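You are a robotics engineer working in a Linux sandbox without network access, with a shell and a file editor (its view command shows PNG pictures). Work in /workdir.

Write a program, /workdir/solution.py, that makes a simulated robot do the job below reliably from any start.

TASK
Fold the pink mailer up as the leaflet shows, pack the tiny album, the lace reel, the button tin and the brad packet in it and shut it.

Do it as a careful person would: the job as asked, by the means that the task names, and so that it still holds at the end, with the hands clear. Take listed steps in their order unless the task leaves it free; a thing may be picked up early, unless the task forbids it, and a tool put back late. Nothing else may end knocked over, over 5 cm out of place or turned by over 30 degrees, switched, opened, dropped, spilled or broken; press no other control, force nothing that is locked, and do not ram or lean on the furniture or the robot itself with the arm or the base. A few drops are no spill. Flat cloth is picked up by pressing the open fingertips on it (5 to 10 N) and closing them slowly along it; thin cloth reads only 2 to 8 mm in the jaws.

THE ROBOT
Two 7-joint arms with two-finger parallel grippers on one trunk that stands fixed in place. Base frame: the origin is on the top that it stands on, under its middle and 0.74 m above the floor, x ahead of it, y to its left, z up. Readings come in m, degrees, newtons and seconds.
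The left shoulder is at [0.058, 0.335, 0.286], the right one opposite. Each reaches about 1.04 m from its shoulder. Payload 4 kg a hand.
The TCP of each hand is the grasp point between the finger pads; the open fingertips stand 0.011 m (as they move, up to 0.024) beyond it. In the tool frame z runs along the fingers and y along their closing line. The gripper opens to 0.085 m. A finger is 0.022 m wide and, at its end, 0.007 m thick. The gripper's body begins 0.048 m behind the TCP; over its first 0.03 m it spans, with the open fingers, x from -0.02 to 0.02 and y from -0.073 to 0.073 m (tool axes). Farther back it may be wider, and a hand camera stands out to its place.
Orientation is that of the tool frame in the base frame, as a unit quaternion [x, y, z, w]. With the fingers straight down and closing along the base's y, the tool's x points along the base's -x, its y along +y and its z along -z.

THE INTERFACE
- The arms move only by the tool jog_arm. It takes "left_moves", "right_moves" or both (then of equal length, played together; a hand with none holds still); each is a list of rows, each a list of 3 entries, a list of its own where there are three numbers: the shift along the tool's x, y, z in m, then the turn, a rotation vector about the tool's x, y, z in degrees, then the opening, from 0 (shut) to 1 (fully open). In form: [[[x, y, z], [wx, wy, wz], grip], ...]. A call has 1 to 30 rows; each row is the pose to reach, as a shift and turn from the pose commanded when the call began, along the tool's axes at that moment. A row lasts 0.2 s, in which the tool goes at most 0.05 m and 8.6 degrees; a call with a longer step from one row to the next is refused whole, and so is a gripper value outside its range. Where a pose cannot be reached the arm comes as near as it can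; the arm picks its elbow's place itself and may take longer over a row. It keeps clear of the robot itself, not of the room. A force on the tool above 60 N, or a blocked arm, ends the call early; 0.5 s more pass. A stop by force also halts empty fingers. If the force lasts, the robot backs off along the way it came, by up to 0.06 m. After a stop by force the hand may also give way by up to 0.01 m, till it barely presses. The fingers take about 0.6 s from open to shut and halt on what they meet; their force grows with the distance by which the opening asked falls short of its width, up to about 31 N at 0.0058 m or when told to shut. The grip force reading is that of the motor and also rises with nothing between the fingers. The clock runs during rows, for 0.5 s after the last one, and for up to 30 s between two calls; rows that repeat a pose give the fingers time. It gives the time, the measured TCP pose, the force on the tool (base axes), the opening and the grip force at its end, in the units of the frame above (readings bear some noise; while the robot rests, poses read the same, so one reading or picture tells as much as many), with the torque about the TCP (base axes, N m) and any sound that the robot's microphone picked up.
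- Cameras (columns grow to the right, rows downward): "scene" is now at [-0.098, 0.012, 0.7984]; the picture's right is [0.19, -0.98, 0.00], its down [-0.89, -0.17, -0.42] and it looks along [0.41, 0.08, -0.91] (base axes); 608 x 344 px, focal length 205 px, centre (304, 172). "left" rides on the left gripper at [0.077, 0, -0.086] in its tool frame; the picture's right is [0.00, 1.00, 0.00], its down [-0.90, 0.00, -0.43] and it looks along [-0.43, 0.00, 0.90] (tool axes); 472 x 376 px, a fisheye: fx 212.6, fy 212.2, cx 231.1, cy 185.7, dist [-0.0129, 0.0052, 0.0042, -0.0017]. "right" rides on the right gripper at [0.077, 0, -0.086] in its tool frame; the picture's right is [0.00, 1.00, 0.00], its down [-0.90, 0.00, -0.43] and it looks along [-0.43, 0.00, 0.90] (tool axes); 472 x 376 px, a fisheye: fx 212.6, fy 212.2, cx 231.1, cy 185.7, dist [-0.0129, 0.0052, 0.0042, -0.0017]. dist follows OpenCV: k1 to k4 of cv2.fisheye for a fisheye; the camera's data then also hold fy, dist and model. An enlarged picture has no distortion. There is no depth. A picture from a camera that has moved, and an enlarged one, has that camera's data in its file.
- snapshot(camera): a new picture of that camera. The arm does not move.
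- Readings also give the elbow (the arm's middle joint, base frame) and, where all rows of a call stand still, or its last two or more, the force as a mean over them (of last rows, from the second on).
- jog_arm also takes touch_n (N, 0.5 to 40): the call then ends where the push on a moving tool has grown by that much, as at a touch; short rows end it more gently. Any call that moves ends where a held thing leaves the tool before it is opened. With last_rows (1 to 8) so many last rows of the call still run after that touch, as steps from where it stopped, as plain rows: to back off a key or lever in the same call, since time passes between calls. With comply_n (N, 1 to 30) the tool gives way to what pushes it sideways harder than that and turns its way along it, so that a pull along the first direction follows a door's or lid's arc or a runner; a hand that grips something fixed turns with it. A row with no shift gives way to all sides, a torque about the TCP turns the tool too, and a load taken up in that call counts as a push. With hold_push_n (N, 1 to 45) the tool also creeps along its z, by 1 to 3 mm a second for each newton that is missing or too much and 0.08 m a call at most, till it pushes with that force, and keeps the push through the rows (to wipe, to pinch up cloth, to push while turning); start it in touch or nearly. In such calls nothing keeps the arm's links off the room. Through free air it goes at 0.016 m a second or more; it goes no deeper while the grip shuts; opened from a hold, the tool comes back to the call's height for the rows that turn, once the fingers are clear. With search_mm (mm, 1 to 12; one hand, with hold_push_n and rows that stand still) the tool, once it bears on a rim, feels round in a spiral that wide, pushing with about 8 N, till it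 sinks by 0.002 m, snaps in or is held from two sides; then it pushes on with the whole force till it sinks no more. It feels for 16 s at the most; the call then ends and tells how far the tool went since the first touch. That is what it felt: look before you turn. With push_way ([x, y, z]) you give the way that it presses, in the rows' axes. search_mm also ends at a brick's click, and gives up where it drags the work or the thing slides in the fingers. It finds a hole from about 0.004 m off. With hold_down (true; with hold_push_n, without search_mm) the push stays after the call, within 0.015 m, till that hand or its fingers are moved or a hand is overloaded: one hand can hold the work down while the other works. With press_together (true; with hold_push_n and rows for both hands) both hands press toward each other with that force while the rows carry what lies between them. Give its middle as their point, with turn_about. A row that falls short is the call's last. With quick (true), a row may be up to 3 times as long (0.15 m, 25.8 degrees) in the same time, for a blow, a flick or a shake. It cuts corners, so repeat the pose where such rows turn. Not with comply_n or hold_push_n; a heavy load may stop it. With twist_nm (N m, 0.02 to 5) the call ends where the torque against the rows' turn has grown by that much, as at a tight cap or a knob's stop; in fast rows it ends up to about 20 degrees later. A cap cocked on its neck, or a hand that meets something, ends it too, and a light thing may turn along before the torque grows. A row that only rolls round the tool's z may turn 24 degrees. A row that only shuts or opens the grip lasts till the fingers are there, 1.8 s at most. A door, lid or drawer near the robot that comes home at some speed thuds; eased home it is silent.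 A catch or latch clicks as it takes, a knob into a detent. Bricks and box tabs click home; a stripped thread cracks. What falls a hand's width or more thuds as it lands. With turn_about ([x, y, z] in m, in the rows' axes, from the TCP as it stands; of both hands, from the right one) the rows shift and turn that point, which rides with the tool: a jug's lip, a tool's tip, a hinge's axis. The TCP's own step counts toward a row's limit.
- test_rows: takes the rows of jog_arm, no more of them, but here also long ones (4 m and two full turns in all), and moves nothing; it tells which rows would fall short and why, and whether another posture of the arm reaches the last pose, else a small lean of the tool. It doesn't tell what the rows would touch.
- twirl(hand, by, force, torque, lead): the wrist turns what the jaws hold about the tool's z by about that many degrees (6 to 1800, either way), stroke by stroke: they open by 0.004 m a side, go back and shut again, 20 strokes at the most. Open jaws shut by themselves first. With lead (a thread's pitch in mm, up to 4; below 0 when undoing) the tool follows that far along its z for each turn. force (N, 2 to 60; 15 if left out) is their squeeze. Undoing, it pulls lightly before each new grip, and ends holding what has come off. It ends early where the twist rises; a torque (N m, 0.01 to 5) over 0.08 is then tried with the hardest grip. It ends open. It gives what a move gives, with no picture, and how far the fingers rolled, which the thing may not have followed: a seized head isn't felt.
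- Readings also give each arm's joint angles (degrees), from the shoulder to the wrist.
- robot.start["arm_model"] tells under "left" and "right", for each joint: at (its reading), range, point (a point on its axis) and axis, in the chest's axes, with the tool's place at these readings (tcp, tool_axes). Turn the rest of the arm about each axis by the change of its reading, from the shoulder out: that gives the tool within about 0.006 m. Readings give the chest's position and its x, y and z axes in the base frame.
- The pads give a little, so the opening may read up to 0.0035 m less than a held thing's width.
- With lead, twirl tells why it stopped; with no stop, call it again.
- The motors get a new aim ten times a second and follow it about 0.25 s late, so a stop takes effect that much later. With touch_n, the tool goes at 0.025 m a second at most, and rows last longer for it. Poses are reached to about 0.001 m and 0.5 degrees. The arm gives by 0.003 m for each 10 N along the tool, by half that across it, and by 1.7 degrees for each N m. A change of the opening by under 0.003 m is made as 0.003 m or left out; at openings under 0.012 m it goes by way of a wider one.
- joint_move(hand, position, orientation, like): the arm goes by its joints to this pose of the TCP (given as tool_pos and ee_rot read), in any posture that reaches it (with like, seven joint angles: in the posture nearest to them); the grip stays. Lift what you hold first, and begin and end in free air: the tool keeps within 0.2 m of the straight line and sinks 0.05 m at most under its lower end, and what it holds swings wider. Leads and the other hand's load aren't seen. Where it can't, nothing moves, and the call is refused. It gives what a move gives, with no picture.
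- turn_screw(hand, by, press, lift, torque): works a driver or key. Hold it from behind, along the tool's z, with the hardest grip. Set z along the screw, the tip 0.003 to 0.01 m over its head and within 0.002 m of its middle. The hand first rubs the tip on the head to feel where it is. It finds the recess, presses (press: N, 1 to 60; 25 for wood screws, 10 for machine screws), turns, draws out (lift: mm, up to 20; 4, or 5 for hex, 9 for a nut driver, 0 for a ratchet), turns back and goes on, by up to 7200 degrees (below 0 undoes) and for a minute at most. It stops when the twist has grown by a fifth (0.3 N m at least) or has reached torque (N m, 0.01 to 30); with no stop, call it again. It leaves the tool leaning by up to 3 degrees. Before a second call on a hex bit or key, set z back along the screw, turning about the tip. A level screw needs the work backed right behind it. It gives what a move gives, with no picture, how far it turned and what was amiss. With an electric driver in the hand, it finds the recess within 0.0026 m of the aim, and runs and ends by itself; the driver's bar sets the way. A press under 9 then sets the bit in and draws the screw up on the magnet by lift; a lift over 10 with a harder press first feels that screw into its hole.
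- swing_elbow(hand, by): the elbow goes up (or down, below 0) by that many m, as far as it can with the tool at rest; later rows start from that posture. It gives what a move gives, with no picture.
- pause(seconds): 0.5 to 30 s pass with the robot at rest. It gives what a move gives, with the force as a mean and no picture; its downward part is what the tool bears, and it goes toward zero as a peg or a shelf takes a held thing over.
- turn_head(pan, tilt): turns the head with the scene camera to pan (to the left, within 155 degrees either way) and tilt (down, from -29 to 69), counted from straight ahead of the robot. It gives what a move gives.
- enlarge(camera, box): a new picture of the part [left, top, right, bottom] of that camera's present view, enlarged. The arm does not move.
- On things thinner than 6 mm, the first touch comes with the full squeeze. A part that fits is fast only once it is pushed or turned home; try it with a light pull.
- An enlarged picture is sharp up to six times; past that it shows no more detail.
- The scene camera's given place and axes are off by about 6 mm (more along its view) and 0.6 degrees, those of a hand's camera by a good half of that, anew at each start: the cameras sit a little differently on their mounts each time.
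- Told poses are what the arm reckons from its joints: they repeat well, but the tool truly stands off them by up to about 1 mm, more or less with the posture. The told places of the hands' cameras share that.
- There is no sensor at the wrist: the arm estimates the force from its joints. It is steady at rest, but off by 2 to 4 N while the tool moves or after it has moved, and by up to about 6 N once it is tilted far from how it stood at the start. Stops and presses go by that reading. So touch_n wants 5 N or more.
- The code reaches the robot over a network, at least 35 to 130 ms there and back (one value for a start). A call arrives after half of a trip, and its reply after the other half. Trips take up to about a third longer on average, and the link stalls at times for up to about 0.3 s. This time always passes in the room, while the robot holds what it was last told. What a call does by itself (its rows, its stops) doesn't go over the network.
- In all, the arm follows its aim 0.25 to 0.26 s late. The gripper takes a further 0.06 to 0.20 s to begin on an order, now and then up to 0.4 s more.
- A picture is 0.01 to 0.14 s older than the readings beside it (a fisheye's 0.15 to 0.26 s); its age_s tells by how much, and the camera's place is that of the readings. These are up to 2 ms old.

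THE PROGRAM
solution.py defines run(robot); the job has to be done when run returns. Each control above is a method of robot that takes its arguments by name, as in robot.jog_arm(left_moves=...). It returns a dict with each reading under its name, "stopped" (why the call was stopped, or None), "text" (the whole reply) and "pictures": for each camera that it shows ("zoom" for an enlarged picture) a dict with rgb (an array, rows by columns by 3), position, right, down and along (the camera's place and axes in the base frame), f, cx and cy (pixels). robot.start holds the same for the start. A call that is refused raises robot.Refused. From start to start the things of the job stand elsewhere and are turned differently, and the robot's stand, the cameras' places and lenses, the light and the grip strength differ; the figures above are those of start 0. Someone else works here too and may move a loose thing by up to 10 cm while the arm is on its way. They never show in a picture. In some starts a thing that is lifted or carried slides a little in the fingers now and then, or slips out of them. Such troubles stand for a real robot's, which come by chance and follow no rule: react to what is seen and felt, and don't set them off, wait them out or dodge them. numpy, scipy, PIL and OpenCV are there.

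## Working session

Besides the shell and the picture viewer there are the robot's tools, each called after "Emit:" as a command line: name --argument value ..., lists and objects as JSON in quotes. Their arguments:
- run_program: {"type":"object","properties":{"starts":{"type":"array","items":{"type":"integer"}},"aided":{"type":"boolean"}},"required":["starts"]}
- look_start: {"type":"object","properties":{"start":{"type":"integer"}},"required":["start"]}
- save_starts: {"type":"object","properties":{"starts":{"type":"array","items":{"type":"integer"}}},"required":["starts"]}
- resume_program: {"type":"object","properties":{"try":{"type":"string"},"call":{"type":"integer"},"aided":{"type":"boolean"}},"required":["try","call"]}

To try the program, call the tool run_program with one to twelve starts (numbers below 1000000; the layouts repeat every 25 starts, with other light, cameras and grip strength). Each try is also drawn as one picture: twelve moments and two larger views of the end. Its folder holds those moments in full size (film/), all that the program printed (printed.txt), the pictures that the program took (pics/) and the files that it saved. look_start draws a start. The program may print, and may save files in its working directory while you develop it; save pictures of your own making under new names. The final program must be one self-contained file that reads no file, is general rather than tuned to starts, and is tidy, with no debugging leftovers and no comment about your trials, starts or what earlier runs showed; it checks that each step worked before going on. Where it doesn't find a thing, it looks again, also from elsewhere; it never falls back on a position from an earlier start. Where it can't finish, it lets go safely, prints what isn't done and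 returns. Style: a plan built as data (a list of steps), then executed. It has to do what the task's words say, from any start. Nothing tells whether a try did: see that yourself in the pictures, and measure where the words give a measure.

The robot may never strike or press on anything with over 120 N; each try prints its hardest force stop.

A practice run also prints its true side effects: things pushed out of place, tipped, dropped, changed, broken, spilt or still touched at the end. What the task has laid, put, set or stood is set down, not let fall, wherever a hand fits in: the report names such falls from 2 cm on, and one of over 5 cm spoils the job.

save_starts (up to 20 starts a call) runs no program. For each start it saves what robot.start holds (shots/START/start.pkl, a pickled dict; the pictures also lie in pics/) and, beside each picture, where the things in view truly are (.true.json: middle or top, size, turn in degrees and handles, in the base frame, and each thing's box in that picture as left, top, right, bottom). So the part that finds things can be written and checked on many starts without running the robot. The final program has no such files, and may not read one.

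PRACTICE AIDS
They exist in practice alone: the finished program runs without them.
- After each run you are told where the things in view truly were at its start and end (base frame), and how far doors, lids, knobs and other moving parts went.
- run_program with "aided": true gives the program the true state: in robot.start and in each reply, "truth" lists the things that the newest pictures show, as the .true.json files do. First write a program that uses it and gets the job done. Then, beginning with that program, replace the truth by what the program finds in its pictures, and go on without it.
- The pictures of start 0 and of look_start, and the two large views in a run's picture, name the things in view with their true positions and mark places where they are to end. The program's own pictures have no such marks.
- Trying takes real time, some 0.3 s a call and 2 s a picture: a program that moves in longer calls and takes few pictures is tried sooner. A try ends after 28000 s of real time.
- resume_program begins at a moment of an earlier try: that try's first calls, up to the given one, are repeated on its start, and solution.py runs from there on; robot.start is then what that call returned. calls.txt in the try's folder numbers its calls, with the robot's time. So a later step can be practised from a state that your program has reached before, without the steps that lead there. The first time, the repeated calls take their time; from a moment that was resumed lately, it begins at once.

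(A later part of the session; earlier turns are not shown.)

```bash
cd /workdir; cat src/g_planner.py src/h_hands.py
```

```text
# ---------------------------------------------------------------- where to do each step

DRAG_COST = 1.0
PINCHES = [(hand, s, lean) for hand in HANDS for s in SIDES for lean in (0, 22, -22)]


def flat_points(points):
    return np.c_[points, np.zeros(len(points))]


def arms_at(hand, places, poses):
    """rough_arm for poses of the mailer's frame, at each of its places."""
    tcp, fingers = np.array([p.p for p in poses]), np.array([p.R[:, 2] for p in poses])
    return rough_arm(hand, carry(places, tcp), carry(places * UP, fingers))


def key_poses(poses, count=7):
    """A few poses whose wrists lie as far apart as can be."""
    wrists, keys = np.array([p.p - p.R[:, 2] * HAND for p in poses]), [0]
    while len(keys) < min(count, len(poses)):
        keys.append(norm(wrists[:, None] - wrists[keys]).min(1).argmax())
    return [poses[i] for i in keys]


def holder_rooms(places, way, hand):
    """A quick estimate, for each place and holder, of the room that the other arm has."""
    balls = arms_at(hand, places, key_poses(way.poses))[1]
    room, other = arms_at(OTHER[hand], places, way.holders)
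    return np.minimum(room, norm(balls.reshape(len(places), 1, 4 * balls.shape[1], 1, 3) - other[:, :, None]).min((-1, -2)) - 96)


def penalty(room):
    return np.where(room < 0, np.inf, np.clip(1 - room / 40, 0, 1) ** 2)


@dataclass
class Choice:
    """A way to do a step, with the hand and postures in which it was rehearsed."""
    room: float
    place: np.ndarray
    way: Way
    hand: str
    joints: np.ndarray
    holder: Pose = None
    holder_joints: np.ndarray = None


class Planner:
    """Finds places on the table at which the arms can do the steps, and ways to drag the mailer there."""

    def __init__(self, table, eye):
        self.table, self.eye = table, eye
        steps = grid(span(70, 430, 20), span(-600, 600, 20), np.arange(0, 360, 10))
        places = table.out * (table.offset - steps[..., :1]) + np.cross(UP, table.out) * steps[..., 1:2]
        places[..., 2] = wrap(heading(table.out) - 90 + steps[..., 2])
        usable = (places[..., 0] > 100) & (norm(places[..., :2]) < 720)
        index = np.where(usable, np.cumsum(usable).reshape(usable.shape) - 1, -1)
        pairs = [(index[:-1], index[1:]), (index[:, :-1], index[:, 1:]), (index, np.roll(index, 1, 2))]
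        links = np.concatenate([np.c_[a.ravel(), b.ravel()] for a, b in pairs])
        self.places, self.links = places[usable], links[(links >= 0).all(1)]

    @staticmethod
    def distance(a, b):
        return norm(np.concatenate([(a - b)[..., :2], 3 * wrap(a - b)[..., 2:]], -1))

    def nearest(self, place):
        return self.distance(self.places, place).argmin()

    def lying_room(self, places, angles):
        """How far the mailer is from other things, from the robot and from tipping over the edge."""
        points = outline_cloud(angles)
        room = np.minimum(self.table.room(carry(places, points[points[:, 2] < 40])).min(-1),
                          self.table.inside(carry(places, cloud(angles).mean(0))))
        raised = points[points[:, 2] > 12][::3]
        for post in [0 * X, *SHOULDER.values()] if len(raised) else []:
            room = np.minimum(room, norm(carry(places, raised)[..., :2] - post[:2]).min(-1) - 55)
        return room

    def way_room(self, places, way, hand):
        """A quick estimate of the room that the arms have for a way, at each place."""
        room = np.full(len(places), 60.0)
        if way.on_table:
            room[self.table.inside(carry(places, flat_points(way.on_table))).min(-1) < 4] = -99
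        if way.off_table:
            room[self.table.inside(carry(places, flat_points(way.off_table))).max(-1) > -4] = -99
        low = np.concatenate([p.p + HAND_BALLS[:, :3] @ p.R.T for p in way.poses + way.holders])
        low = low[low[:, 2] - np.resize(HAND_BALLS[:, 3], len(low)) < 28]
        live = np.flatnonzero(room > 0)
        if len(low):
            low = low[np.unique(np.round(low[:, :2] / 30), axis=0, return_index=True)[1]]
            room[live] = np.minimum(room[live], 2 * (self.table.room(carry(places[live], low)).min(-1) - 12))
            live = np.flatnonzero(room > 0)
        room[live] = np.minimum(room[live], arms_at(hand, places[live], key_poses(way.poses))[0].min(-1))
        if way.holders:
            live = live[room[live] > -10]
            room[live] = np.minimum(room[live], holder_rooms(places[live], way, hand).max(-1))
        return room

    def step_cost(self, places, options, angles):
        """What it costs to do a step at each place, given its options (way, hand)."""
        cost = penalty(2 * (self.lying_room(places, angles) - 4))
        live = np.flatnonzero(np.isfinite(cost))
        cost[live] += penalty(np.max([self.way_room(places[live], *option) for option in options], 0))
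        askew = 1 - cos(places[:, 2] + 90 - heading(places - self.eye))
        return cost + 0.1 * askew + 3 * np.maximum(askew - 0.6, 0)

    def look_ahead(self, plan, options):
        """For each step and place: the cost of doing it there and all the rest, and of the rest alone."""
        angles, costs = dict(FLAT), []
        for step in plan:
            costs.append(self.step_cost(self.places, options(step), angles) if angles["front wall"] > 80 else 0)
            angles.update(step.leaves)
        table, rest = {}, np.zeros(len(self.places))
        for step, cost in zip(plan[::-1], costs[::-1]):
            table[step.name] = (cost + rest, rest)
            rest = np.minimum(cost + rest, DRAG_COST + np.min(cost + rest))
        return table

    def rehearse(self, place, way, hand, holders, before=(), beside=None):
        """Runs a stroke on the arm model from many postures, beside each pose of the other hand, and keeps the roomiest."""
        poses = list(before) + [pose.at(place) for pose in way.poses]
        starts = postures_for(hand, poses[0])
        rows = rows_through(poses[0], poses)
        track = follow(hand, starts, rows)
        strayed = norm(chain(hand, track)[0][:, :, 7] - np.array([row.p for row in rows])).max(1) > 3
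        track = track[:, np.unique(np.linspace(0, len(rows) - 1, 24).astype(int))]
        balls = arm_balls(hand, track)
        room = np.minimum(np.where(strayed, -99, self_room(hand, track).min(1)), (self.table.clearance(balls[:, :, -8:]) - 70).min((1, 2)))
        unease = posture_unease(track).mean(1)
        best = None
        for pose in holders or [None]:
            other = OTHER[hand]
            postures = (PARKED[other] if beside is None else beside)[None] if pose is None else postures_for(other, pose.at(place))
            apart = gaps(balls[:, None], ARM_RADII, arm_balls(other, postures)[None, :, None], ARM_RADII).min(-1)
            rooms = np.minimum(np.minimum(room[:, None], apart), self_room(other, postures))
            score = np.minimum(rooms, 45) - unease[:, None] - posture_unease(postures)
            i, j = np.unravel_index(score.argmax(), score.shape)
            if best is None or rooms[i, j] > best.room + 10 and best.room < 30:
                best = Choice(rooms[i, j], place, way, hand, starts[i], pose, postures[j])
        return best

    def choose(self, place, options, holding=None):
        """The best of the options (way, hand) at this place; keeping the hold (hand, pose) that is on counts for one."""
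        def held(way, hand):
            return [pose for pose in way.holders if holding and holding[0] != hand and pose is holding[1]]

        rooms = [self.way_room(place[None], *option)[0] for option in options]
        order = sorted(range(len(options)), key=lambda i: -rooms[i] - 30 * bool(held(*options[i])))
        best = None
        for way, hand in (options[i] for i in order[:6] if rooms[i] > -40):
            ranks = np.argsort(-np.minimum(holder_rooms(place[None], way, hand)[0], 60), kind="stable") if way.holders else []
            choice = self.rehearse(place, way, hand, held(way, hand) + [way.holders[i] for i in ranks[:4]])
            if best is None or choice.room > best.room + 5:
                best = choice
            if best.room > 20:
                break
        return best if best and best.room > 0 else None

    def pinch_room(self, places, pinch):
        hand, s, lean = pinch
        pose = pinch_front_wall(s, lean, 0)
        room, balls = arms_at(hand, places, [pose, pose.shifted(UP * 80)])
        twist = wrap(places[:, 2] + heading(s * X) - heading(balls[:, 0, 1] - SHOULDER[hand]))
        return np.minimum(room.min(-1), 3 * (158 - abs(twist)))

    def route(self, place, angles, goal_cost, accept):
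        """The first leg (pinch, places) of the cheapest way to drag the mailer to a place that `accept` agrees to."""
        def toll(places):
            return 1 + (np.maximum(28 - self.lying_room(places, angles), 0) / 5) ** 2

        n, (a, b), here = len(self.places), self.links.T, self.nearest(place)
        tolls = toll(self.places)
        edges = []
        for layer, pinch in enumerate(PINCHES, 1):
            room = self.pinch_room(self.places, pinch)
            room[here] = min(self.pinch_room(place[None], pinch)[0], room[here] + 20)
            price = tolls + 4 * penalty(room) + (pinch[2] != 0) / 4
            cost = self.distance(self.places[a], self.places[b]) * (price[a] + price[b]) / 3000
            ok, stops = np.isfinite(cost), np.flatnonzero((room > 0) & ((tolls < 8) | (np.arange(n) == here)))
            edges += [np.c_[a[ok] + layer * n, b[ok] + layer * n, cost[ok]],
                      np.c_[stops, stops + layer * n, DRAG_COST / 2 + penalty(room[stops]) / 4]]
        edges = np.concatenate(edges)
        graph = sparse.csr_matrix((edges[:, 2], edges[:, :2].T.astype(int)), shape=(n * (len(PINCHES) + 1),) * 2)
        spent, came_from = dijkstra(graph, directed=False, indices=here, return_predecessors=True)
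        total = spent[:n] + goal_cost
        for _ in range(12):
            goal = total.argmin()
            if np.isinf(total[goal]):
                break
            if accept(self.places[goal]):
                nodes = [goal]
                while nodes[0] != here:
                    nodes.insert(0, came_from[nodes[0]])
                if len(nodes) == 1:
                    return max(PINCHES, key=lambda pinch: self.pinch_room(place[None], pinch)[0]), [place, self.places[goal]]
                leg = list(itertools.takewhile(lambda node: node >= n, nodes[1:]))
                pinch = PINCHES[leg[0] // n - 1]
                return pinch, self.straighten([place] + [self.places[node % n] for node in leg[len(leg) > 1:]],
                                              lambda places: toll(places) + 4 * penalty(self.pinch_room(places, pinch)))
            total[self.distance(self.places, self.places[goal]) < 35] = np.inf
        return None

    def between(self, a, b, step):
        return a + np.r_[(b - a)[:2], wrap(b - a)[2]] * span(0, 1, step / max(self.distance(a, b), step))[:, None]

    def straighten(self, path, price):
        def cost(a, b):
            return self.distance(a, b) * price(self.between(a, b, 8)).mean()

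        spent = np.r_[0, np.cumsum([min(cost(a, b), 1e5) for a, b in zip(path, path[1:])])]
        kept = [0]
        while kept[-1] < len(path) - 1:
            i = kept[-1]
            kept.append(next(j for j in range(len(path) - 1, i, -1) if j == i + 1 or cost(path[i], path[j]) <= spent[j] - spent[i]))
        return [path[i] for i in kept]


# ---------------------------------------------------------------- moving

class Hands:
    """Moves the hands through poses of the base frame."""

    def __init__(self, robot):
        self.robot, self.now, self.heard = robot, robot.start, ""
        self.aim = {hand: self.measured(hand) for hand in HANDS}

    def call(self, name, **args):
        reply = getattr(self.robot, name)(**args)
        if "left_tool_pos" in reply:
            self.now = reply
        self.heard += str(reply.get("heard", ""))
        return reply

    def measured(self, hand):
        return Pose(1000 * np.array(self.now[hand + "_tool_pos"]), Rotation.from_quat(self.now[hand + "_ee_rot"]).as_matrix(),
                    min(FULL_GAP, self.width(hand)))

    def width(self, hand):
        return 1000 * self.now[hand + "_width"]

    def load(self, hand):
        """How hard the hand bears down."""
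        return self.now[hand + "_ft_force"][2]

    def joints(self, hand):
        return np.array(self.now[hand + "_joint angles"])

    def balls(self, hands=HANDS):
        return np.concatenate([np.c_[arm_balls(hand, self.joints(hand)), ARM_RADII] for hand in hands])

    def resync(self, hand):
        self.aim[hand] = self.measured(hand).opened(self.aim[hand].gap)

    def go(self, hand, path, step=48.0, **options):
        """Jogs along a path; returns why it stopped short, or None."""
        rows = rows_through(self.aim[hand], path, step)
        while rows:
            start, part, rows = self.aim[hand], rows[:30], rows[30:]
            moves = [[(start.R.T @ (pose.p - start.p) / 1000).tolist(),
                      np.degrees(Rotation.from_matrix(start.R.T @ pose.R).as_rotvec()).tolist(),
                      float(np.clip(pose.gap / FULL_GAP, 0, 1))] for pose in part]
            reply = self.call("jog_arm", **{hand + "_moves": moves}, **options)
            self.aim[hand] = part[-1]
            why = reply["stopped"] or next((key for key in reply if key.startswith(hand + " hand out of reach")), None)
            if why:
                self.resync(hand)
                if "left the tool" not in why:
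                    return why
                # Card that springs off the fingers reads as a lost grip; the stroke goes on from that row.
                row = int(why.split()[3])
                rows = rows_through(self.aim[hand], part[row - 1:] + rows, step)
        return None

    def grip(self, hand, gap):
        self.go(hand, [self.aim[hand].opened(gap)])

    def bear_down(self, hand, force):
        """Presses down with a hand that is nearly in touch, and keeps doing so."""
        pose = self.aim[hand]
        self.go(hand, [pose] * 4, hold_push_n=force, hold_down=True, push_way=(pose.R.T @ -UP).tolist())

    def shy_from(self, hand, other):
        """Draws away from the other arm's balls if they are too near for the robot to plan a move."""
        lines = arm_balls(hand, self.joints(hand))[:, None] - other
        apart = norm(lines) - ARM_RADII[:, None] - ARM_RADII
        if apart.min() < 18:
            away = unit(lines.reshape(-1, 3)[apart.argmin()] * vec(1, 1, 0))
            self.go(hand, [self.aim[hand].shifted(away * (30 - apart.min()) + UP * 10)])

    def stops_near(self, hand, joints):
        """Postures higher up, farther out and parked, by way of which an arm can get to or from this one."""
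        places, _, R = chain(hand, joints)
        here, stops = Pose(places[7], R, 0), [np.r_[PARKED[hand][:6], joints[6]]]
        for way in (UP, unit(vec(0.2, SHOULDER[hand][1] / 330, 0.7))):
            stops += list(follow(hand, joints[None], [here.shifted(way * d) for d in (50, 100, 160, 220)])[0, 1::2])
        return [q for q in stops if self_room(hand, q) > 0]

    def fly(self, hand, goal, joints, scenery, bulk=0.0):
        """Goes by the joints to a pose in this posture, round the scenery's points and the other arm.

        bulk is how much a held thing stands out from the fingertips.
        """
        other = arm_balls(OTHER[hand], self.joints(OTHER[hand]))
        self.shy_from(hand, other)
        start, tree = self.joints(hand), cKDTree(scenery)
        radii = ARM_RADII + bulk * (np.arange(len(ARM_RADII)) == 0)

        def cost(a, b):
            track = a + (b - a) * span(0, 1, 4 / max(abs(b - a).max(), 8))[:, None]
            balls = arm_balls(hand, track)
            room = np.min([self_room(hand, track) + 12, gaps(balls, radii, other, ARM_RADII),
                           (np.minimum(tree.query(balls)[0], balls[..., 2]) - radii).min(-1)], 0)
            travel = norm(np.diff(balls, axis=0)).max(-1)
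            return 150 + travel @ (1 + np.exp(np.minimum((16 - np.minimum(room[1:], room[:-1])) / 5, 12)))

        stops = [start, joints] + self.stops_near(hand, start) + self.stops_near(hand, joints)
        costs = np.array([[cost(a, b) if i < j else 0 for j, b in enumerate(stops)] for i, a in enumerate(stops)])
        came_from, at = dijkstra(costs, directed=False, indices=1, return_predecessors=True)[1], 0
        while at != 1:
            at = came_from[at]
            if not self.hop(hand, stops[at], goal if at == 1 else None):
                return False
        return True

    def hop(self, hand, joints, pose=None, halvings=3):
        """Goes straight by the joints; in halves where the tool would swing wide or the robot refuses."""
        start = self.joints(hand)
        places, _, R = chain(hand, start + (joints - start) * np.linspace(0, 1, 20)[:, None])
        tcp, pose = places[:, 7], pose or Pose(places[-1, 7], R[-1], 0)
        line = tcp[0] + (tcp[-1] - tcp[0]) * np.linspace(0, 1, 20)[:, None]
        if norm(tcp[:, None] - line).min(1).max() < 175 and tcp[:, 2].min() > min(tcp[0, 2], tcp[-1, 2]) - 35:
            with contextlib.suppress(self.robot.Refused):
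                reply = self.call("joint_move", hand=hand, position=(pose.p / 1000).tolist(), like=joints.tolist(),
                                  orientation=Rotation.from_matrix(pose.R).as_quat().tolist())
                self.aim[hand] = (self.measured(hand) if reply["stopped"] else pose).opened(self.aim[hand].gap)
                return not reply["stopped"]
        return (halvings > 0 and self.hop(hand, (start + joints) / 2, None, halvings - 1)
                and self.hop(hand, joints, pose, halvings - 1))
```

```bash
cd /workdir; cat src/i_job.py dev/aid.py dev/build.py dev/load.py
```

```text
# ---------------------------------------------------------------- the job

MAX_TRIES = 4


class Hitch(Exception):
    """A step was broken off and may be tried again."""


class Job:
    def __init__(self, robot):
        self.hands = Hands(robot)
        self.eyes = Eyes(self.hands)
        self.angles, self.goods, self.passed = dict(FLAT), {}, set()
        self.place = self.planner = self.costs = self.holding = None
        self.first, self.plan = -1, make_plan(-1)

    # ---- the course of the job

    def survey(self):
        """Finds the mailer, sets the cameras right by it, maps the table and plans where to work."""
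        for hand in HANDS:
            self.park(hand)
        self.hands.call("turn_head", pan=-8, tilt=62)
        self.place = self.eyes.find_blank()
        self.place = self.eyes.calibrate(self.place, self.view_from)
        overview = self.eyes.snap("scene")
        table = Table(overview, self.place)
        self.goods = self.eyes.find_goods(table)
        middle = np.mean([spot.place for spot in self.goods.values()], 0) - self.place
        self.first = 1 if np.cross(table.out, UP) @ middle > 0 else -1
        self.plan = make_plan(self.first)
        self.planner = Planner(table, overview.eye)
        self.costs = self.planner.look_ahead(self.plan, self.options)

    def done(self, step):
        if step.good:
            return step.good in self.goods and self.goods[step.good].packed
        if self.angles[step.panel] >= step.least - step.slack * (step.name in self.passed):
            self.passed.add(step.name)
            return True
        return False

    def work(self):
        """Does the first step that isn't done, until there is none."""
        tries = dict.fromkeys((step.name for step in self.plan), 0)
        while True:
            step = next((s for s in self.plan if not self.done(s) and (s.needed or tries[s.name] < 1)), None)
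            if step is None:
                return
            tries[step.name] += 1
            if tries[step.name] > MAX_TRIES:
                raise GiveUp(f"could not {step.name}")
            try:
                choice = self.settle(step)
                if step.good:
                    self.pack(step)
                else:
                    self.fold(step, choice, tries[step.name])
            except Hitch as hitch:
                print(f"{step.name}: {hitch}")

    def finish(self):
        self.let_go()
        for hand in HANDS:
            self.park(hand)

    # ---- getting about

    def scenery(self):
        points = [carry(self.place, cloud(self.angles))] if self.place is not None else [0 * X[None]]
        return np.concatenate(points + [spot.place[None] * vec(1, 1, 0) + 25 * UP for spot in self.goods.values()])

    def make_way(self, hand, postures):
        """Parks the other hand if it is near these postures, unless it holds the mailer."""
        other = OTHER[hand]
        if not (self.holding and self.holding[0] == other):
            if gaps(arm_balls(hand, np.array(postures)), ARM_RADII, self.hands.balls([other])[:, :3], ARM_RADII).min() < 40:
                self.park(other)

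    def fly(self, hand, pose, joints, later=(), bulk=0.0):
        """Brings a hand to a pose in free air; the other one makes way for the flight and for the later postures."""
        self.make_way(hand, [*np.linspace(self.hands.joints(hand), joints, 8)[1:], *later])
        if not self.hands.fly(hand, pose, joints, self.scenery(), bulk):
            raise Hitch(f"the {hand} hand did not get there")
        if not bulk and abs(pose.gap - self.hands.aim[hand].gap) > 1:
            self.hands.grip(hand, pose.gap)

    def park(self, hand):
        joints = np.r_[PARKED[hand][:6], np.clip(self.hands.joints(hand)[6], -150, 150)]
        if abs(self.hands.joints(hand) - joints).max() > 8:
            places, _, R = chain(hand, joints)
            self.hands.fly(hand, Pose(places[7], R, 0), joints, self.scenery())

    def view_from(self, hand, pose):
        """Brings a hand's camera to a pose, or parks it if there is none."""
        if pose is None:
            return self.park(hand)
        postures = postures_for(hand, pose)
        self.fly(hand, pose, postures[(np.minimum(self_room(hand, postures), 40) - posture_unease(postures)).argmax()])

    def play(self, hand, moves):
        """Plays a stroke at the mailer's place. If it is stopped, the hand goes back the way it came."""
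        trail = []
        for move in moves:
            path = [pose.at(self.place) for pose in move.poses]
            for part in [[pose, pose] for pose in path] if move.until else [path]:
                trail += part
                why = self.hands.go(hand, part, move.step)
                if move.until and (why or self.hands.load(hand) > move.until):
                    break
                if why:
                    reached = min(range(len(trail) - len(part), len(trail)), key=lambda i: norm(trail[i].p - self.hands.aim[hand].p))
                    self.hands.go(hand, trail[:max(reached, 1)][::-1], 25)
                    raise Hitch(why)
            if move.dwell:
                self.hands.call("pause", seconds=move.dwell)

    # ---- looking

    def look(self, step=None):
        """Finds the mailer anew and measures what a step has folded; returns how far it has moved."""
        before, watched = self.place, list(step.leaves) if step else []
        for hand in HANDS:
            if step and not (self.holding and self.holding[0] == hand) and self.eyes.hides(hand, self.place, self.angles, watched):
                self.park(hand)
        seen = self.eyes.track(self.place, self.angles, step)
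        if seen is None:
            self.finish()
            seen = self.eyes.track(self.place, self.angles, step) or self.eyes.track(self.place, self.angles, step, anywhere=True)
        if seen is None:
            raise GiveUp("the mailer is not to be seen as it should be")
        self.place, self.angles = seen
        return Planner.distance(before, self.place)

    # ---- holding and dragging

    def let_go(self):
        if self.holding:
            hand, self.holding = self.holding[0], None
            self.hands.resync(hand)
            path = [self.hands.aim[hand].shifted(UP * z) for z in (12, 50, 105)]
            self.make_way(hand, follow(hand, self.hands.joints(hand)[None], path)[0])
            self.hands.go(hand, path)

    def hold(self, choice):
        """Has the other hand hold the mailer down, unless it does so already."""
        hand = OTHER[choice.hand]
        if self.holding and self.holding[0] == hand and self.holding[1] is choice.holder:
            return
        self.let_go()
        low = choice.holder.at(self.place)
        high = follow(hand, choice.holder_joints[None], [low.shifted(UP * z) for z in (45, 90)])[0, -1]
        self.fly(hand, low.shifted(UP * 90), high, [choice.holder_joints])
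        if self.look() > 25:
            raise Hitch("the mailer has been moved")
        low = choice.holder.at(self.place)
        self.holding = (hand, choice.holder)
        if self.hands.go(hand, [low.shifted(UP * z) for z in (90, 45, 12, 0)]) is None:
            self.hands.bear_down(hand, 25 if choice.holder.gap else 33)
        if self.hands.load(hand) < 15 or self.look() > 12 or not self.holding:
            self.let_go()
            raise Hitch("the hold on the mailer did not take")

    def options(self, step):
        return [(way, hand) for way in step.ways for hand in HANDS if not step.good or self.pickups(step.good, way, hand)]

    def settle(self, step):
        """Drags the mailer until it lies where the step can be done; returns how to do it."""
        options, (total, rest) = self.options(step), self.costs[step.name]
        for attempt in range(4):
            here = self.planner.step_cost(self.place[None], options, self.angles)[0] + rest[self.planner.nearest(self.place)]
            movable = self.angles["front wall"] > 70
            if not movable or here < total.min() + DRAG_COST + 0.4 or attempt > 1:
                choice = self.planner.choose(self.place, options, self.holding)
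                if choice:
                    return choice
            route = movable and self.planner.route(self.place, self.angles, total, lambda place: self.planner.choose(place, options))
            if not route:
                break
            self.drag(*route)
        choice = self.planner.choose(self.place, options, self.holding)
        if choice is None:
            raise GiveUp(f"no place was found from which to {step.name}")
        return choice

    def drag(self, pinch, path):
        """Pinches the front wall and slides the mailer through these places."""
        hand, s, lean = pinch
        self.let_go()
        grip, wide, over = (pinch_front_wall(s, lean, gap).shifted(UP * z) for gap, z in ((0, 1), (42, 0), (42, 75)))
        places = np.concatenate([self.planner.between(a, b, 20)[1:] for a, b in zip(path, path[1:])])
        slide = [grip.at(place) for place in places]
        leave = [grip.opened(36).at(path[-1])] * 3 + [over.opened(36).at(path[-1])]
        choice = self.planner.rehearse(path[-1], Way([]), hand, [], [over.at(self.place), wide.at(self.place)] + slide + leave)
        self.park(OTHER[hand])
        self.fly(hand, over.at(self.place), choice.joints)
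        if self.look() > 25:
            raise Hitch("the mailer has been moved")
        self.play(hand, [Move([over, wide] + [grip] * 5)])
        why = "the front wall is not in the fingers"
        if 1 < self.hands.width(hand) < 8:
            why = self.hands.go(hand, slide, 22)
        end = self.hands.aim[hand]
        self.hands.go(hand, [end.opened(36)] * 4 + [end.opened(36).shifted(UP * 75)])
        yaw = heading(end.R[:, 1]) - heading(grip.R[:, 1])
        self.place = (end.p - carry(UP * yaw, grip.p)) * vec(1, 1, 0) + UP * yaw
        self.look()
        if why:
            raise Hitch(why)

    # ---- the steps

    def fold(self, step, choice, attempt):
        self.hold(choice)
        choice = self.planner.rehearse(self.place, choice.way, choice.hand, [], beside=self.hands.joints(OTHER[choice.hand]))
        self.fly(choice.hand, choice.way.poses[0].at(self.place), choice.joints)
        self.hands.heard = ""
        try:
            self.play(choice.hand, choice.way.moves)
        finally:
            self.look(step)

    def pickups(self, name, way, hand):
        """The grips on a good, where it lies, that suit this way of setting it in; the roomiest first."""
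        good, spot = GOODS[name], self.goods[name]
        camera, lean = way.grip
        grip = set_in((0, 0), camera * Y, lean, min(good.width + 16, FULL_GAP)).shifted(UP * (spot.floor - CARD))
        places = spot.place + UP * np.arange(0, 360, 15 if good.round else 180)[:, None]
        room = arms_at(hand, places, [grip, grip.shifted(UP * CARRY_HEIGHT)])[0].min(-1)
        fingers = carry(places, grid([-grip.gap / 2 - 5, grip.gap / 2 + 5], [-9, 9], [0]).reshape(-1, 3))
        for other in (g for g in self.goods if g != name):
            room = np.minimum(room, 4 * GOODS[other].distance(uncarry(self.goods[other].place, fingers)).min(-1))
        return [(room[i], places[i], grip) for i in np.argsort(-room) if room[i] > 0]

    def pack(self, step):
        name, good = step.good, GOODS[step.good]
        self.let_go()
        setting, picking = self.choose_grips(step)
        hand, (over, down) = setting.hand, picking.way.poses
        self.fly(hand, over.at(picking.place), picking.joints)
        before = self.goods[name]
        self.goods = self.eyes.find_goods(self.planner.table, self.goods, self.place)
        moved = (self.goods[name].place - before.place) * vec(1, 1, not good.round)
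        if Planner.distance(moved, 0 * X) > 15:
            raise Hitch(f"the {name} has been moved")
        over, down = (pose.at(picking.place + moved) for pose in (over, down))
        self.hands.go(hand, [over, down.shifted(UP * 30)])
        self.hands.go(hand, [down], 12, touch_n=12)
        self.hands.grip(hand, 0)
        if abs(self.hands.width(hand) - good.width + 1.5) > 5:
            self.hands.grip(hand, down.gap)
            self.hands.go(hand, [over])
            raise Hitch(f"the {name} is not in the fingers")
        self.hands.go(hand, [over.opened(0)], 25)
        gate, above, slot = (pose.opened(0) for pose in setting.way.poses)
        try:
            self.fly(hand, gate.at(self.place), setting.joints, bulk=20)
        except Hitch:
            pass
        self.look()
        if self.hands.width(hand) > good.width - 8:
            self.hands.go(hand, [pose.at(self.place) for pose in (gate, above, slot.shifted(UP * 28))], 25)
            self.hands.go(hand, [slot.shifted(-UP).at(self.place)], 8, touch_n=8)
            self.hands.grip(hand, good.width + 7)
            self.hands.go(hand, [pose.opened(good.width + 7).at(self.place) for pose in (above, gate)], 30)
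        self.goods[name] = Spot(carry(self.place, vec(*good.slot, 0)) + UP * self.place[2], CARD)
        self.park(hand)
        self.look()
        self.goods = self.eyes.find_goods(self.planner.table, self.goods, self.place)

    def choose_grips(self, step):
        """How to set a good in and how to pick it up for that."""
        best = (-np.inf,)
        for way, hand in self.options(step):
            setting = self.planner.rehearse(self.place, way, hand, [])
            for room, place, grip in self.pickups(step.good, way, hand)[:24:3 if GOODS[step.good].round else 1]:
                picking = self.planner.rehearse(place, Way([Move([grip.shifted(UP * CARRY_HEIGHT), grip])]), hand, [])
                score = min(setting.room, picking.room, room, 30) - abs(setting.joints - picking.joints).max() / 15
                best = max(best, (score, setting, picking), key=lambda found: found[0])
        if len(best) == 1:
            raise GiveUp(f"the {step.good} cannot be reached")
        return best[1:]


def run(robot):
    job = Job(robot)
    try:
        job.survey()
        job.work()
    except (GiveUp, Hitch) as trouble:
        print(f"Stopped: {trouble}.")
    job.finish()
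    left = [step.name for step in job.plan if step.needed and not job.done(step)]
    print("Not done: " + "; ".join(left) if left else "The mailer is folded, packed and shut.")


# ================= development harness
import pickle, os, time as _time
_T = {}; _FRESH = []; _N = [0]; _LOG = []
_call = Hands.call
def _c(self, name, **a):
    _N[0] += 1
    try: r = _call(self, name, **a)
    except self.robot.Refused as x:
        _N[0] -= 1; print('   REFUSED', name, str(x)[:200]); raise
    if r.get('truth') and r.get('pictures') and name in ('snapshot', 'enlarge'):
        _FRESH[:] = []
        for t in r['truth']:
            n = t['name'].replace('pink mailer ', '').replace('lid wing', 'wing').replace('tuck flap', 'tuck'); _T[n] = t; _FRESH.append(n)
    if r.get('heard'): print('   heard', _N[0], r['heard'])
    if r.get('stopped') and 'left the tool' not in r['stopped']: print('   stopped', _N[0], name, r['stopped'][:160])
    for k in r:
        if 'out of reach' in k: print('   reach', _N[0], k[:120], str(r[k])[:160])
    return r
Hands.call = _c
def true_place():
    V = {'front wall': (0, -66.5), 'back wall': (0, 66.4), 'right outer wall': (108.4, 0), 'left outer wall': (-108.4, 0)}
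    A = [(0, 0)]; B = [_T['pink mailer']['centre'][:2]]
    for n in _FRESH:
        if n in V: A.append(V[n]); B.append(_T[n]['pivot'][:2])
    A = np.array(A); B = np.array(B) * 1000; a = A - A.mean(0); c = B - B.mean(0)
    th = np.degrees(np.arctan2((a[:, 0] * c[:, 1] - a[:, 1] * c[:, 0]).sum(), (a * c).sum())) if len(A) > 3 else _T['pink mailer']['yaw']
    return vec(*(B.mean(0) - turn(UP, th)[:2, :2] @ A.mean(0)), th)
def true_goods(mailer):
    out = {}
    for k in GOODS:
        if k in _T:
            t = _T[k]; p = vec(1000 * t['centre'][0], 1000 * t['centre'][1], t['yaw'] + (90 if k == 'tiny album' else 0))
            z = 1000 * t['centre'][2] - GOODS[k].height / 2
            inside = mailer is not None and (abs(uncarry(mailer, p * vec(1, 1, 0))[:2]) < (95, 60)).all()
            out[k] = Spot(p, CARD if inside else (4 if z > 2 else 0), bool(inside))
    return out
def short(n): return ''.join(w[0] for w in n.split() if w != 'the')
_SHOTS = []
_picture = Eyes.picture
def _p(self, data, camera):
    p = _picture(self, data, camera)
    _SHOTS.append(dict(data=dict(data), camera=camera, mount=self.mounts[camera].copy(), joints={h: self.hands.joints(h) for h in HANDS},
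                       truth={k: _T[k] for k in _FRESH}, place=true_place() if 'pink mailer' in _FRESH else None, n=_N[0]))
    return p
Eyes.picture = _p
def dump(kind, **k):
    with open('log.pkl', 'ab') as f: pickle.dump(dict(kind=kind, shots=list(_SHOTS), all_truth=dict(_T), **k), f)
    _SHOTS.clear()
_track, _goods, _cal = Eyes.track, Eyes.find_goods, Eyes.calibrate
def track(self, place, angles, step=None, anywhere=False):
    _SHOTS.clear()
    if MODE == 'truth':
        self.zoom(carry(place, outline_cloud(angles)), 40)
        seen = true_place(), {n: _T[n]['now'] if n in _FRESH and 'now' in _T[n] else (step.leaves.get(n, angles[n]) if step and ('roll' not in step.name or 'click' in self.hands.heard) else angles[n]) for n in angles}
    else: seen = _track(self, place, angles, step, anywhere)
    dump('track', place=place, angles=angles, step=step and step.name, seen=seen, heard=self.hands.heard, overview=self.overview.data)
    if MODE != 'truth' and 'pink mailer' in _T:
        if seen is None: print('   track: none', _N[0])
        else:
            e = seen[0] - true_place(); e[2] = wrap(e[2])
            off = ' '.join(f"{short(n)} {seen[1][n]:.0f}/{_T[n]['now']:.0f}" for n in _FRESH if n in angles and abs(seen[1][n] - _T[n]['now']) > (7 if step and n == step.panel else 20) and step)
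            if norm(e * vec(1, 1, 2)) > 2.5 or off: print('   track', _N[0], 'error', e.round(1), off)
    return seen
def find_goods(self, table, known=None, mailer=None):
    _SHOTS.clear()
    if MODE == 'truth':
        self.snap('scene'); seen = {**(known or {}), **true_goods(mailer and mailer[0] if isinstance(mailer, tuple) else mailer)}
        if not any(s.packed for s in seen.values()) or True: self.zoom(np.array([s.place * vec(1, 1, 0) for s in seen.values() if not s.packed] or [mailer * vec(1, 1, 0)]), 70)
    else:
        seen = _goods(self, table, known, mailer)
        for k, t in true_goods(None).items():
            if k in seen and k in _FRESH:
                e = seen[k].place - t.place; e[2] = 0 if GOODS[k].round else (e[2] + 90) % 180 - 90
                if norm(e * vec(1, 1, .5)) > 3 + 5 * seen[k].packed: print('   goods', _N[0], k, 'error', e.round(1))
    dump('goods', known=known and {k: vars(v) for k, v in known.items()}, mailer=mailer, seen={k: vars(v) for k, v in seen.items()}, overview=self.overview.data)
    return seen
def calibrate(self, place, view_from):
    _SHOTS.clear(); p = _cal(self, place, view_from); dump('cal', seen=p)
    if 'pink mailer' in _T: e = p - true_place(); e[2] = wrap(e[2]); print('calibrated: error', e.round(1), 'mount', self.mounts['scene'].round(1))
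    return p
Eyes.track, Eyes.find_goods, Eyes.calibrate = track, find_goods, calibrate
_count = [0]
class _Stop(Exception): pass
_settle, _fold, _drag, _pack = Job.settle, Job.fold, Job.drag, Job.pack
def settle(self, step):
    hold = self.holding and (self.holding[0], vars(self.holding[1]))
    tab = dict(vars(self.planner.table))
    with open(f'state_{_N[0]}.pkl', 'wb') as f:
        pickle.dump(dict(place=self.place, angles=self.angles, goods={k: vars(v) for k, v in self.goods.items()}, table=tab, hold=hold, mounts=self.eyes.mounts,
                         first=self.first, passed=self.passed, aim={h: vars(p) for h, p in self.hands.aim.items()}, T=dict(_T), n=_N[0]), f)
    if STOP and STOP in step.name: raise _Stop()
    self._n0 = _N[0]; self._step = step.name; _count[0] += 1
    if STOP and STOP.isdigit() and _count[0] > int(STOP): raise _Stop()
    return _settle(self, step)
def state(self):
    return ' '.join(f"{short(n)}={_T[n]['now']:.0f}" for n in self.angles if n in _FRESH and abs(_T[n].get('now', 0)) > 2.5 and abs(_T[n]['now'] - 90) > 1.5)
def fold(self, step, choice, attempt):
    p0 = self.place
    try: return _fold(self, step, choice, attempt)
    finally: print(f"#{self._n0} t={self.hands.now['time_s']:.0f} {short(step.name)} {choice.hand[0].upper()}{choice.room:.0f} w{[w is choice.way for w in step.ways].index(True)} -> {self.angles[step.panel]:.0f} moved {(self.place - p0).round().astype(int).tolist()} {state(self)}")
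def drag(self, pinch, path):
    try: return _drag(self, pinch, path)
    finally: print(f"#{self._n0} t={self.hands.now['time_s']:.0f} DRAG {pinch} n{len(path)} to {path[-1].round().astype(int).tolist()} miss {(self.place - path[-1]).round().astype(int).tolist()} {state(self)}")
def pack(self, step):
    try: return _pack(self, step)
    finally:
        t = true_goods(self.place).get(step.good)
        print(f"#{self._n0} t={self.hands.now['time_s']:.0f} {step.name} {self.goods[step.good].packed if step.good in self.goods else None}", t and (uncarry(self.place, t.place * vec(1, 1, 0))[:2] - GOODS[step.good].slot).round(1), t and round((t.place[2] - self.place[2] + 90) % 180 - 90))
Job.settle, Job.fold, Job.drag, Job.pack = settle, fold, drag, pack
_play = Job.play
def play(self, hand, moves):
    if not (VERB and any(v in self._step for v in VERB.split(',')) and len(moves) > 1): return _play(self, hand, moves)
    h = self.hands
    for i, m in enumerate(moves):
        k = 99 if m.until else CHUNK
        for j in range(0, len(m.poses), k):
            part = m.poses[j:j + k]
            try: _play(self, hand, [Move(part, m.step, m.dwell if j + k >= len(m.poses) else 0, m.until)])
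            finally:
                F = turn(UP, self.place[2]).T @ h.now[hand + '_ft_force']; err = uncarry(self.place, h.measured(hand).tip) - part[-1].tip
                self.eyes.zoom(carry(self.place, part[-1].tip[None] * vec(.8, .8, .5)), 75); d = true_place() - self.place
                print(f'      {_N[0]} m{i}.{j} F', F.round().astype(int).tolist(), 'err', err.round().astype(int).tolist(), 'w %.0f' % h.width(hand), 'box', (turn(UP, self.place[2]).T @ d).round().astype(int).tolist(), ' '.join(f"{short(n)}={_T[n]['now']:.0f}" for n in self.angles if n in _FRESH and abs(_T[n].get('now', 0)) > 2.5))
Job.play = play
if RESUME:
    def survey(self):
        s = pickle.load(open(RESUME, 'rb')); _N[0] = CALL or s['n']; _T.update(s['T'])
        self.place, self.angles, self.goods = s['place'], s['angles'], {k: Spot(**v) for k, v in s['goods'].items()}
        self.eyes.mounts = s['mounts']; self.hands.aim = {h: Pose(**p) for h, p in s['aim'].items()}
        table = Table.__new__(Table); vars(table).update(s['table'])
        self.holding = s['hold'] and (s['hold'][0], Pose(**s['hold'][1]))
        self.passed = s.get('passed', set()); self.first = s['first']; self.plan = make_plan(self.first)
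        if self.holding:
            for st in self.plan:
                for w in st.ways:
                    for p in w.holders:
                        if np.allclose(p.p, self.holding[1].p) and np.allclose(p.R, self.holding[1].R): self.holding = (self.holding[0], p)
        self.planner = Planner(table, self.eyes.snap('scene').eye); self.costs = self.planner.look_ahead(self.plan, self.options)
    Job.survey = survey
_run = run
def run(robot):
    try: _run(robot)
    except _Stop: print('stopped for the test')
# python3 dev/build.py [truth|vision [stop|-] [run-prefix call]]
exec(open('/workdir/dev/load.py').read())
import os
s=source(); A=sys.argv[1:]
if A:
    res=glob.glob(f'/workdir/runs/{A[2]}*/**/state_{A[3]}.pkl',recursive=True)[0] if len(A)>2 else None
    s+=f"\nMODE={A[0]!r}; STOP={A[1] if len(A)>1 and A[1]!='-' else None!r}; RESUME={res!r}; VERB={os.environ.get('V')!r}; CHUNK={os.environ.get('C',4)}; CALL={os.environ.get('N')}; MAX_TRIES={os.environ.get('T',2)}\n"+open('/workdir/dev/aid.py').read()
compile(s,'s','exec'); open('/workdir/solution.py','w').write(s); print(len(s.split('\n')),'lines')
import pickle,json,glob,sys,time
import numpy as np
def source(parts=None):
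    fs=sorted(glob.glob('/workdir/src/[a-z]_*.py'))
    return ''.join(open(f).read() for f in fs if parts is None or f.split('/')[-1][0] in parts)
```

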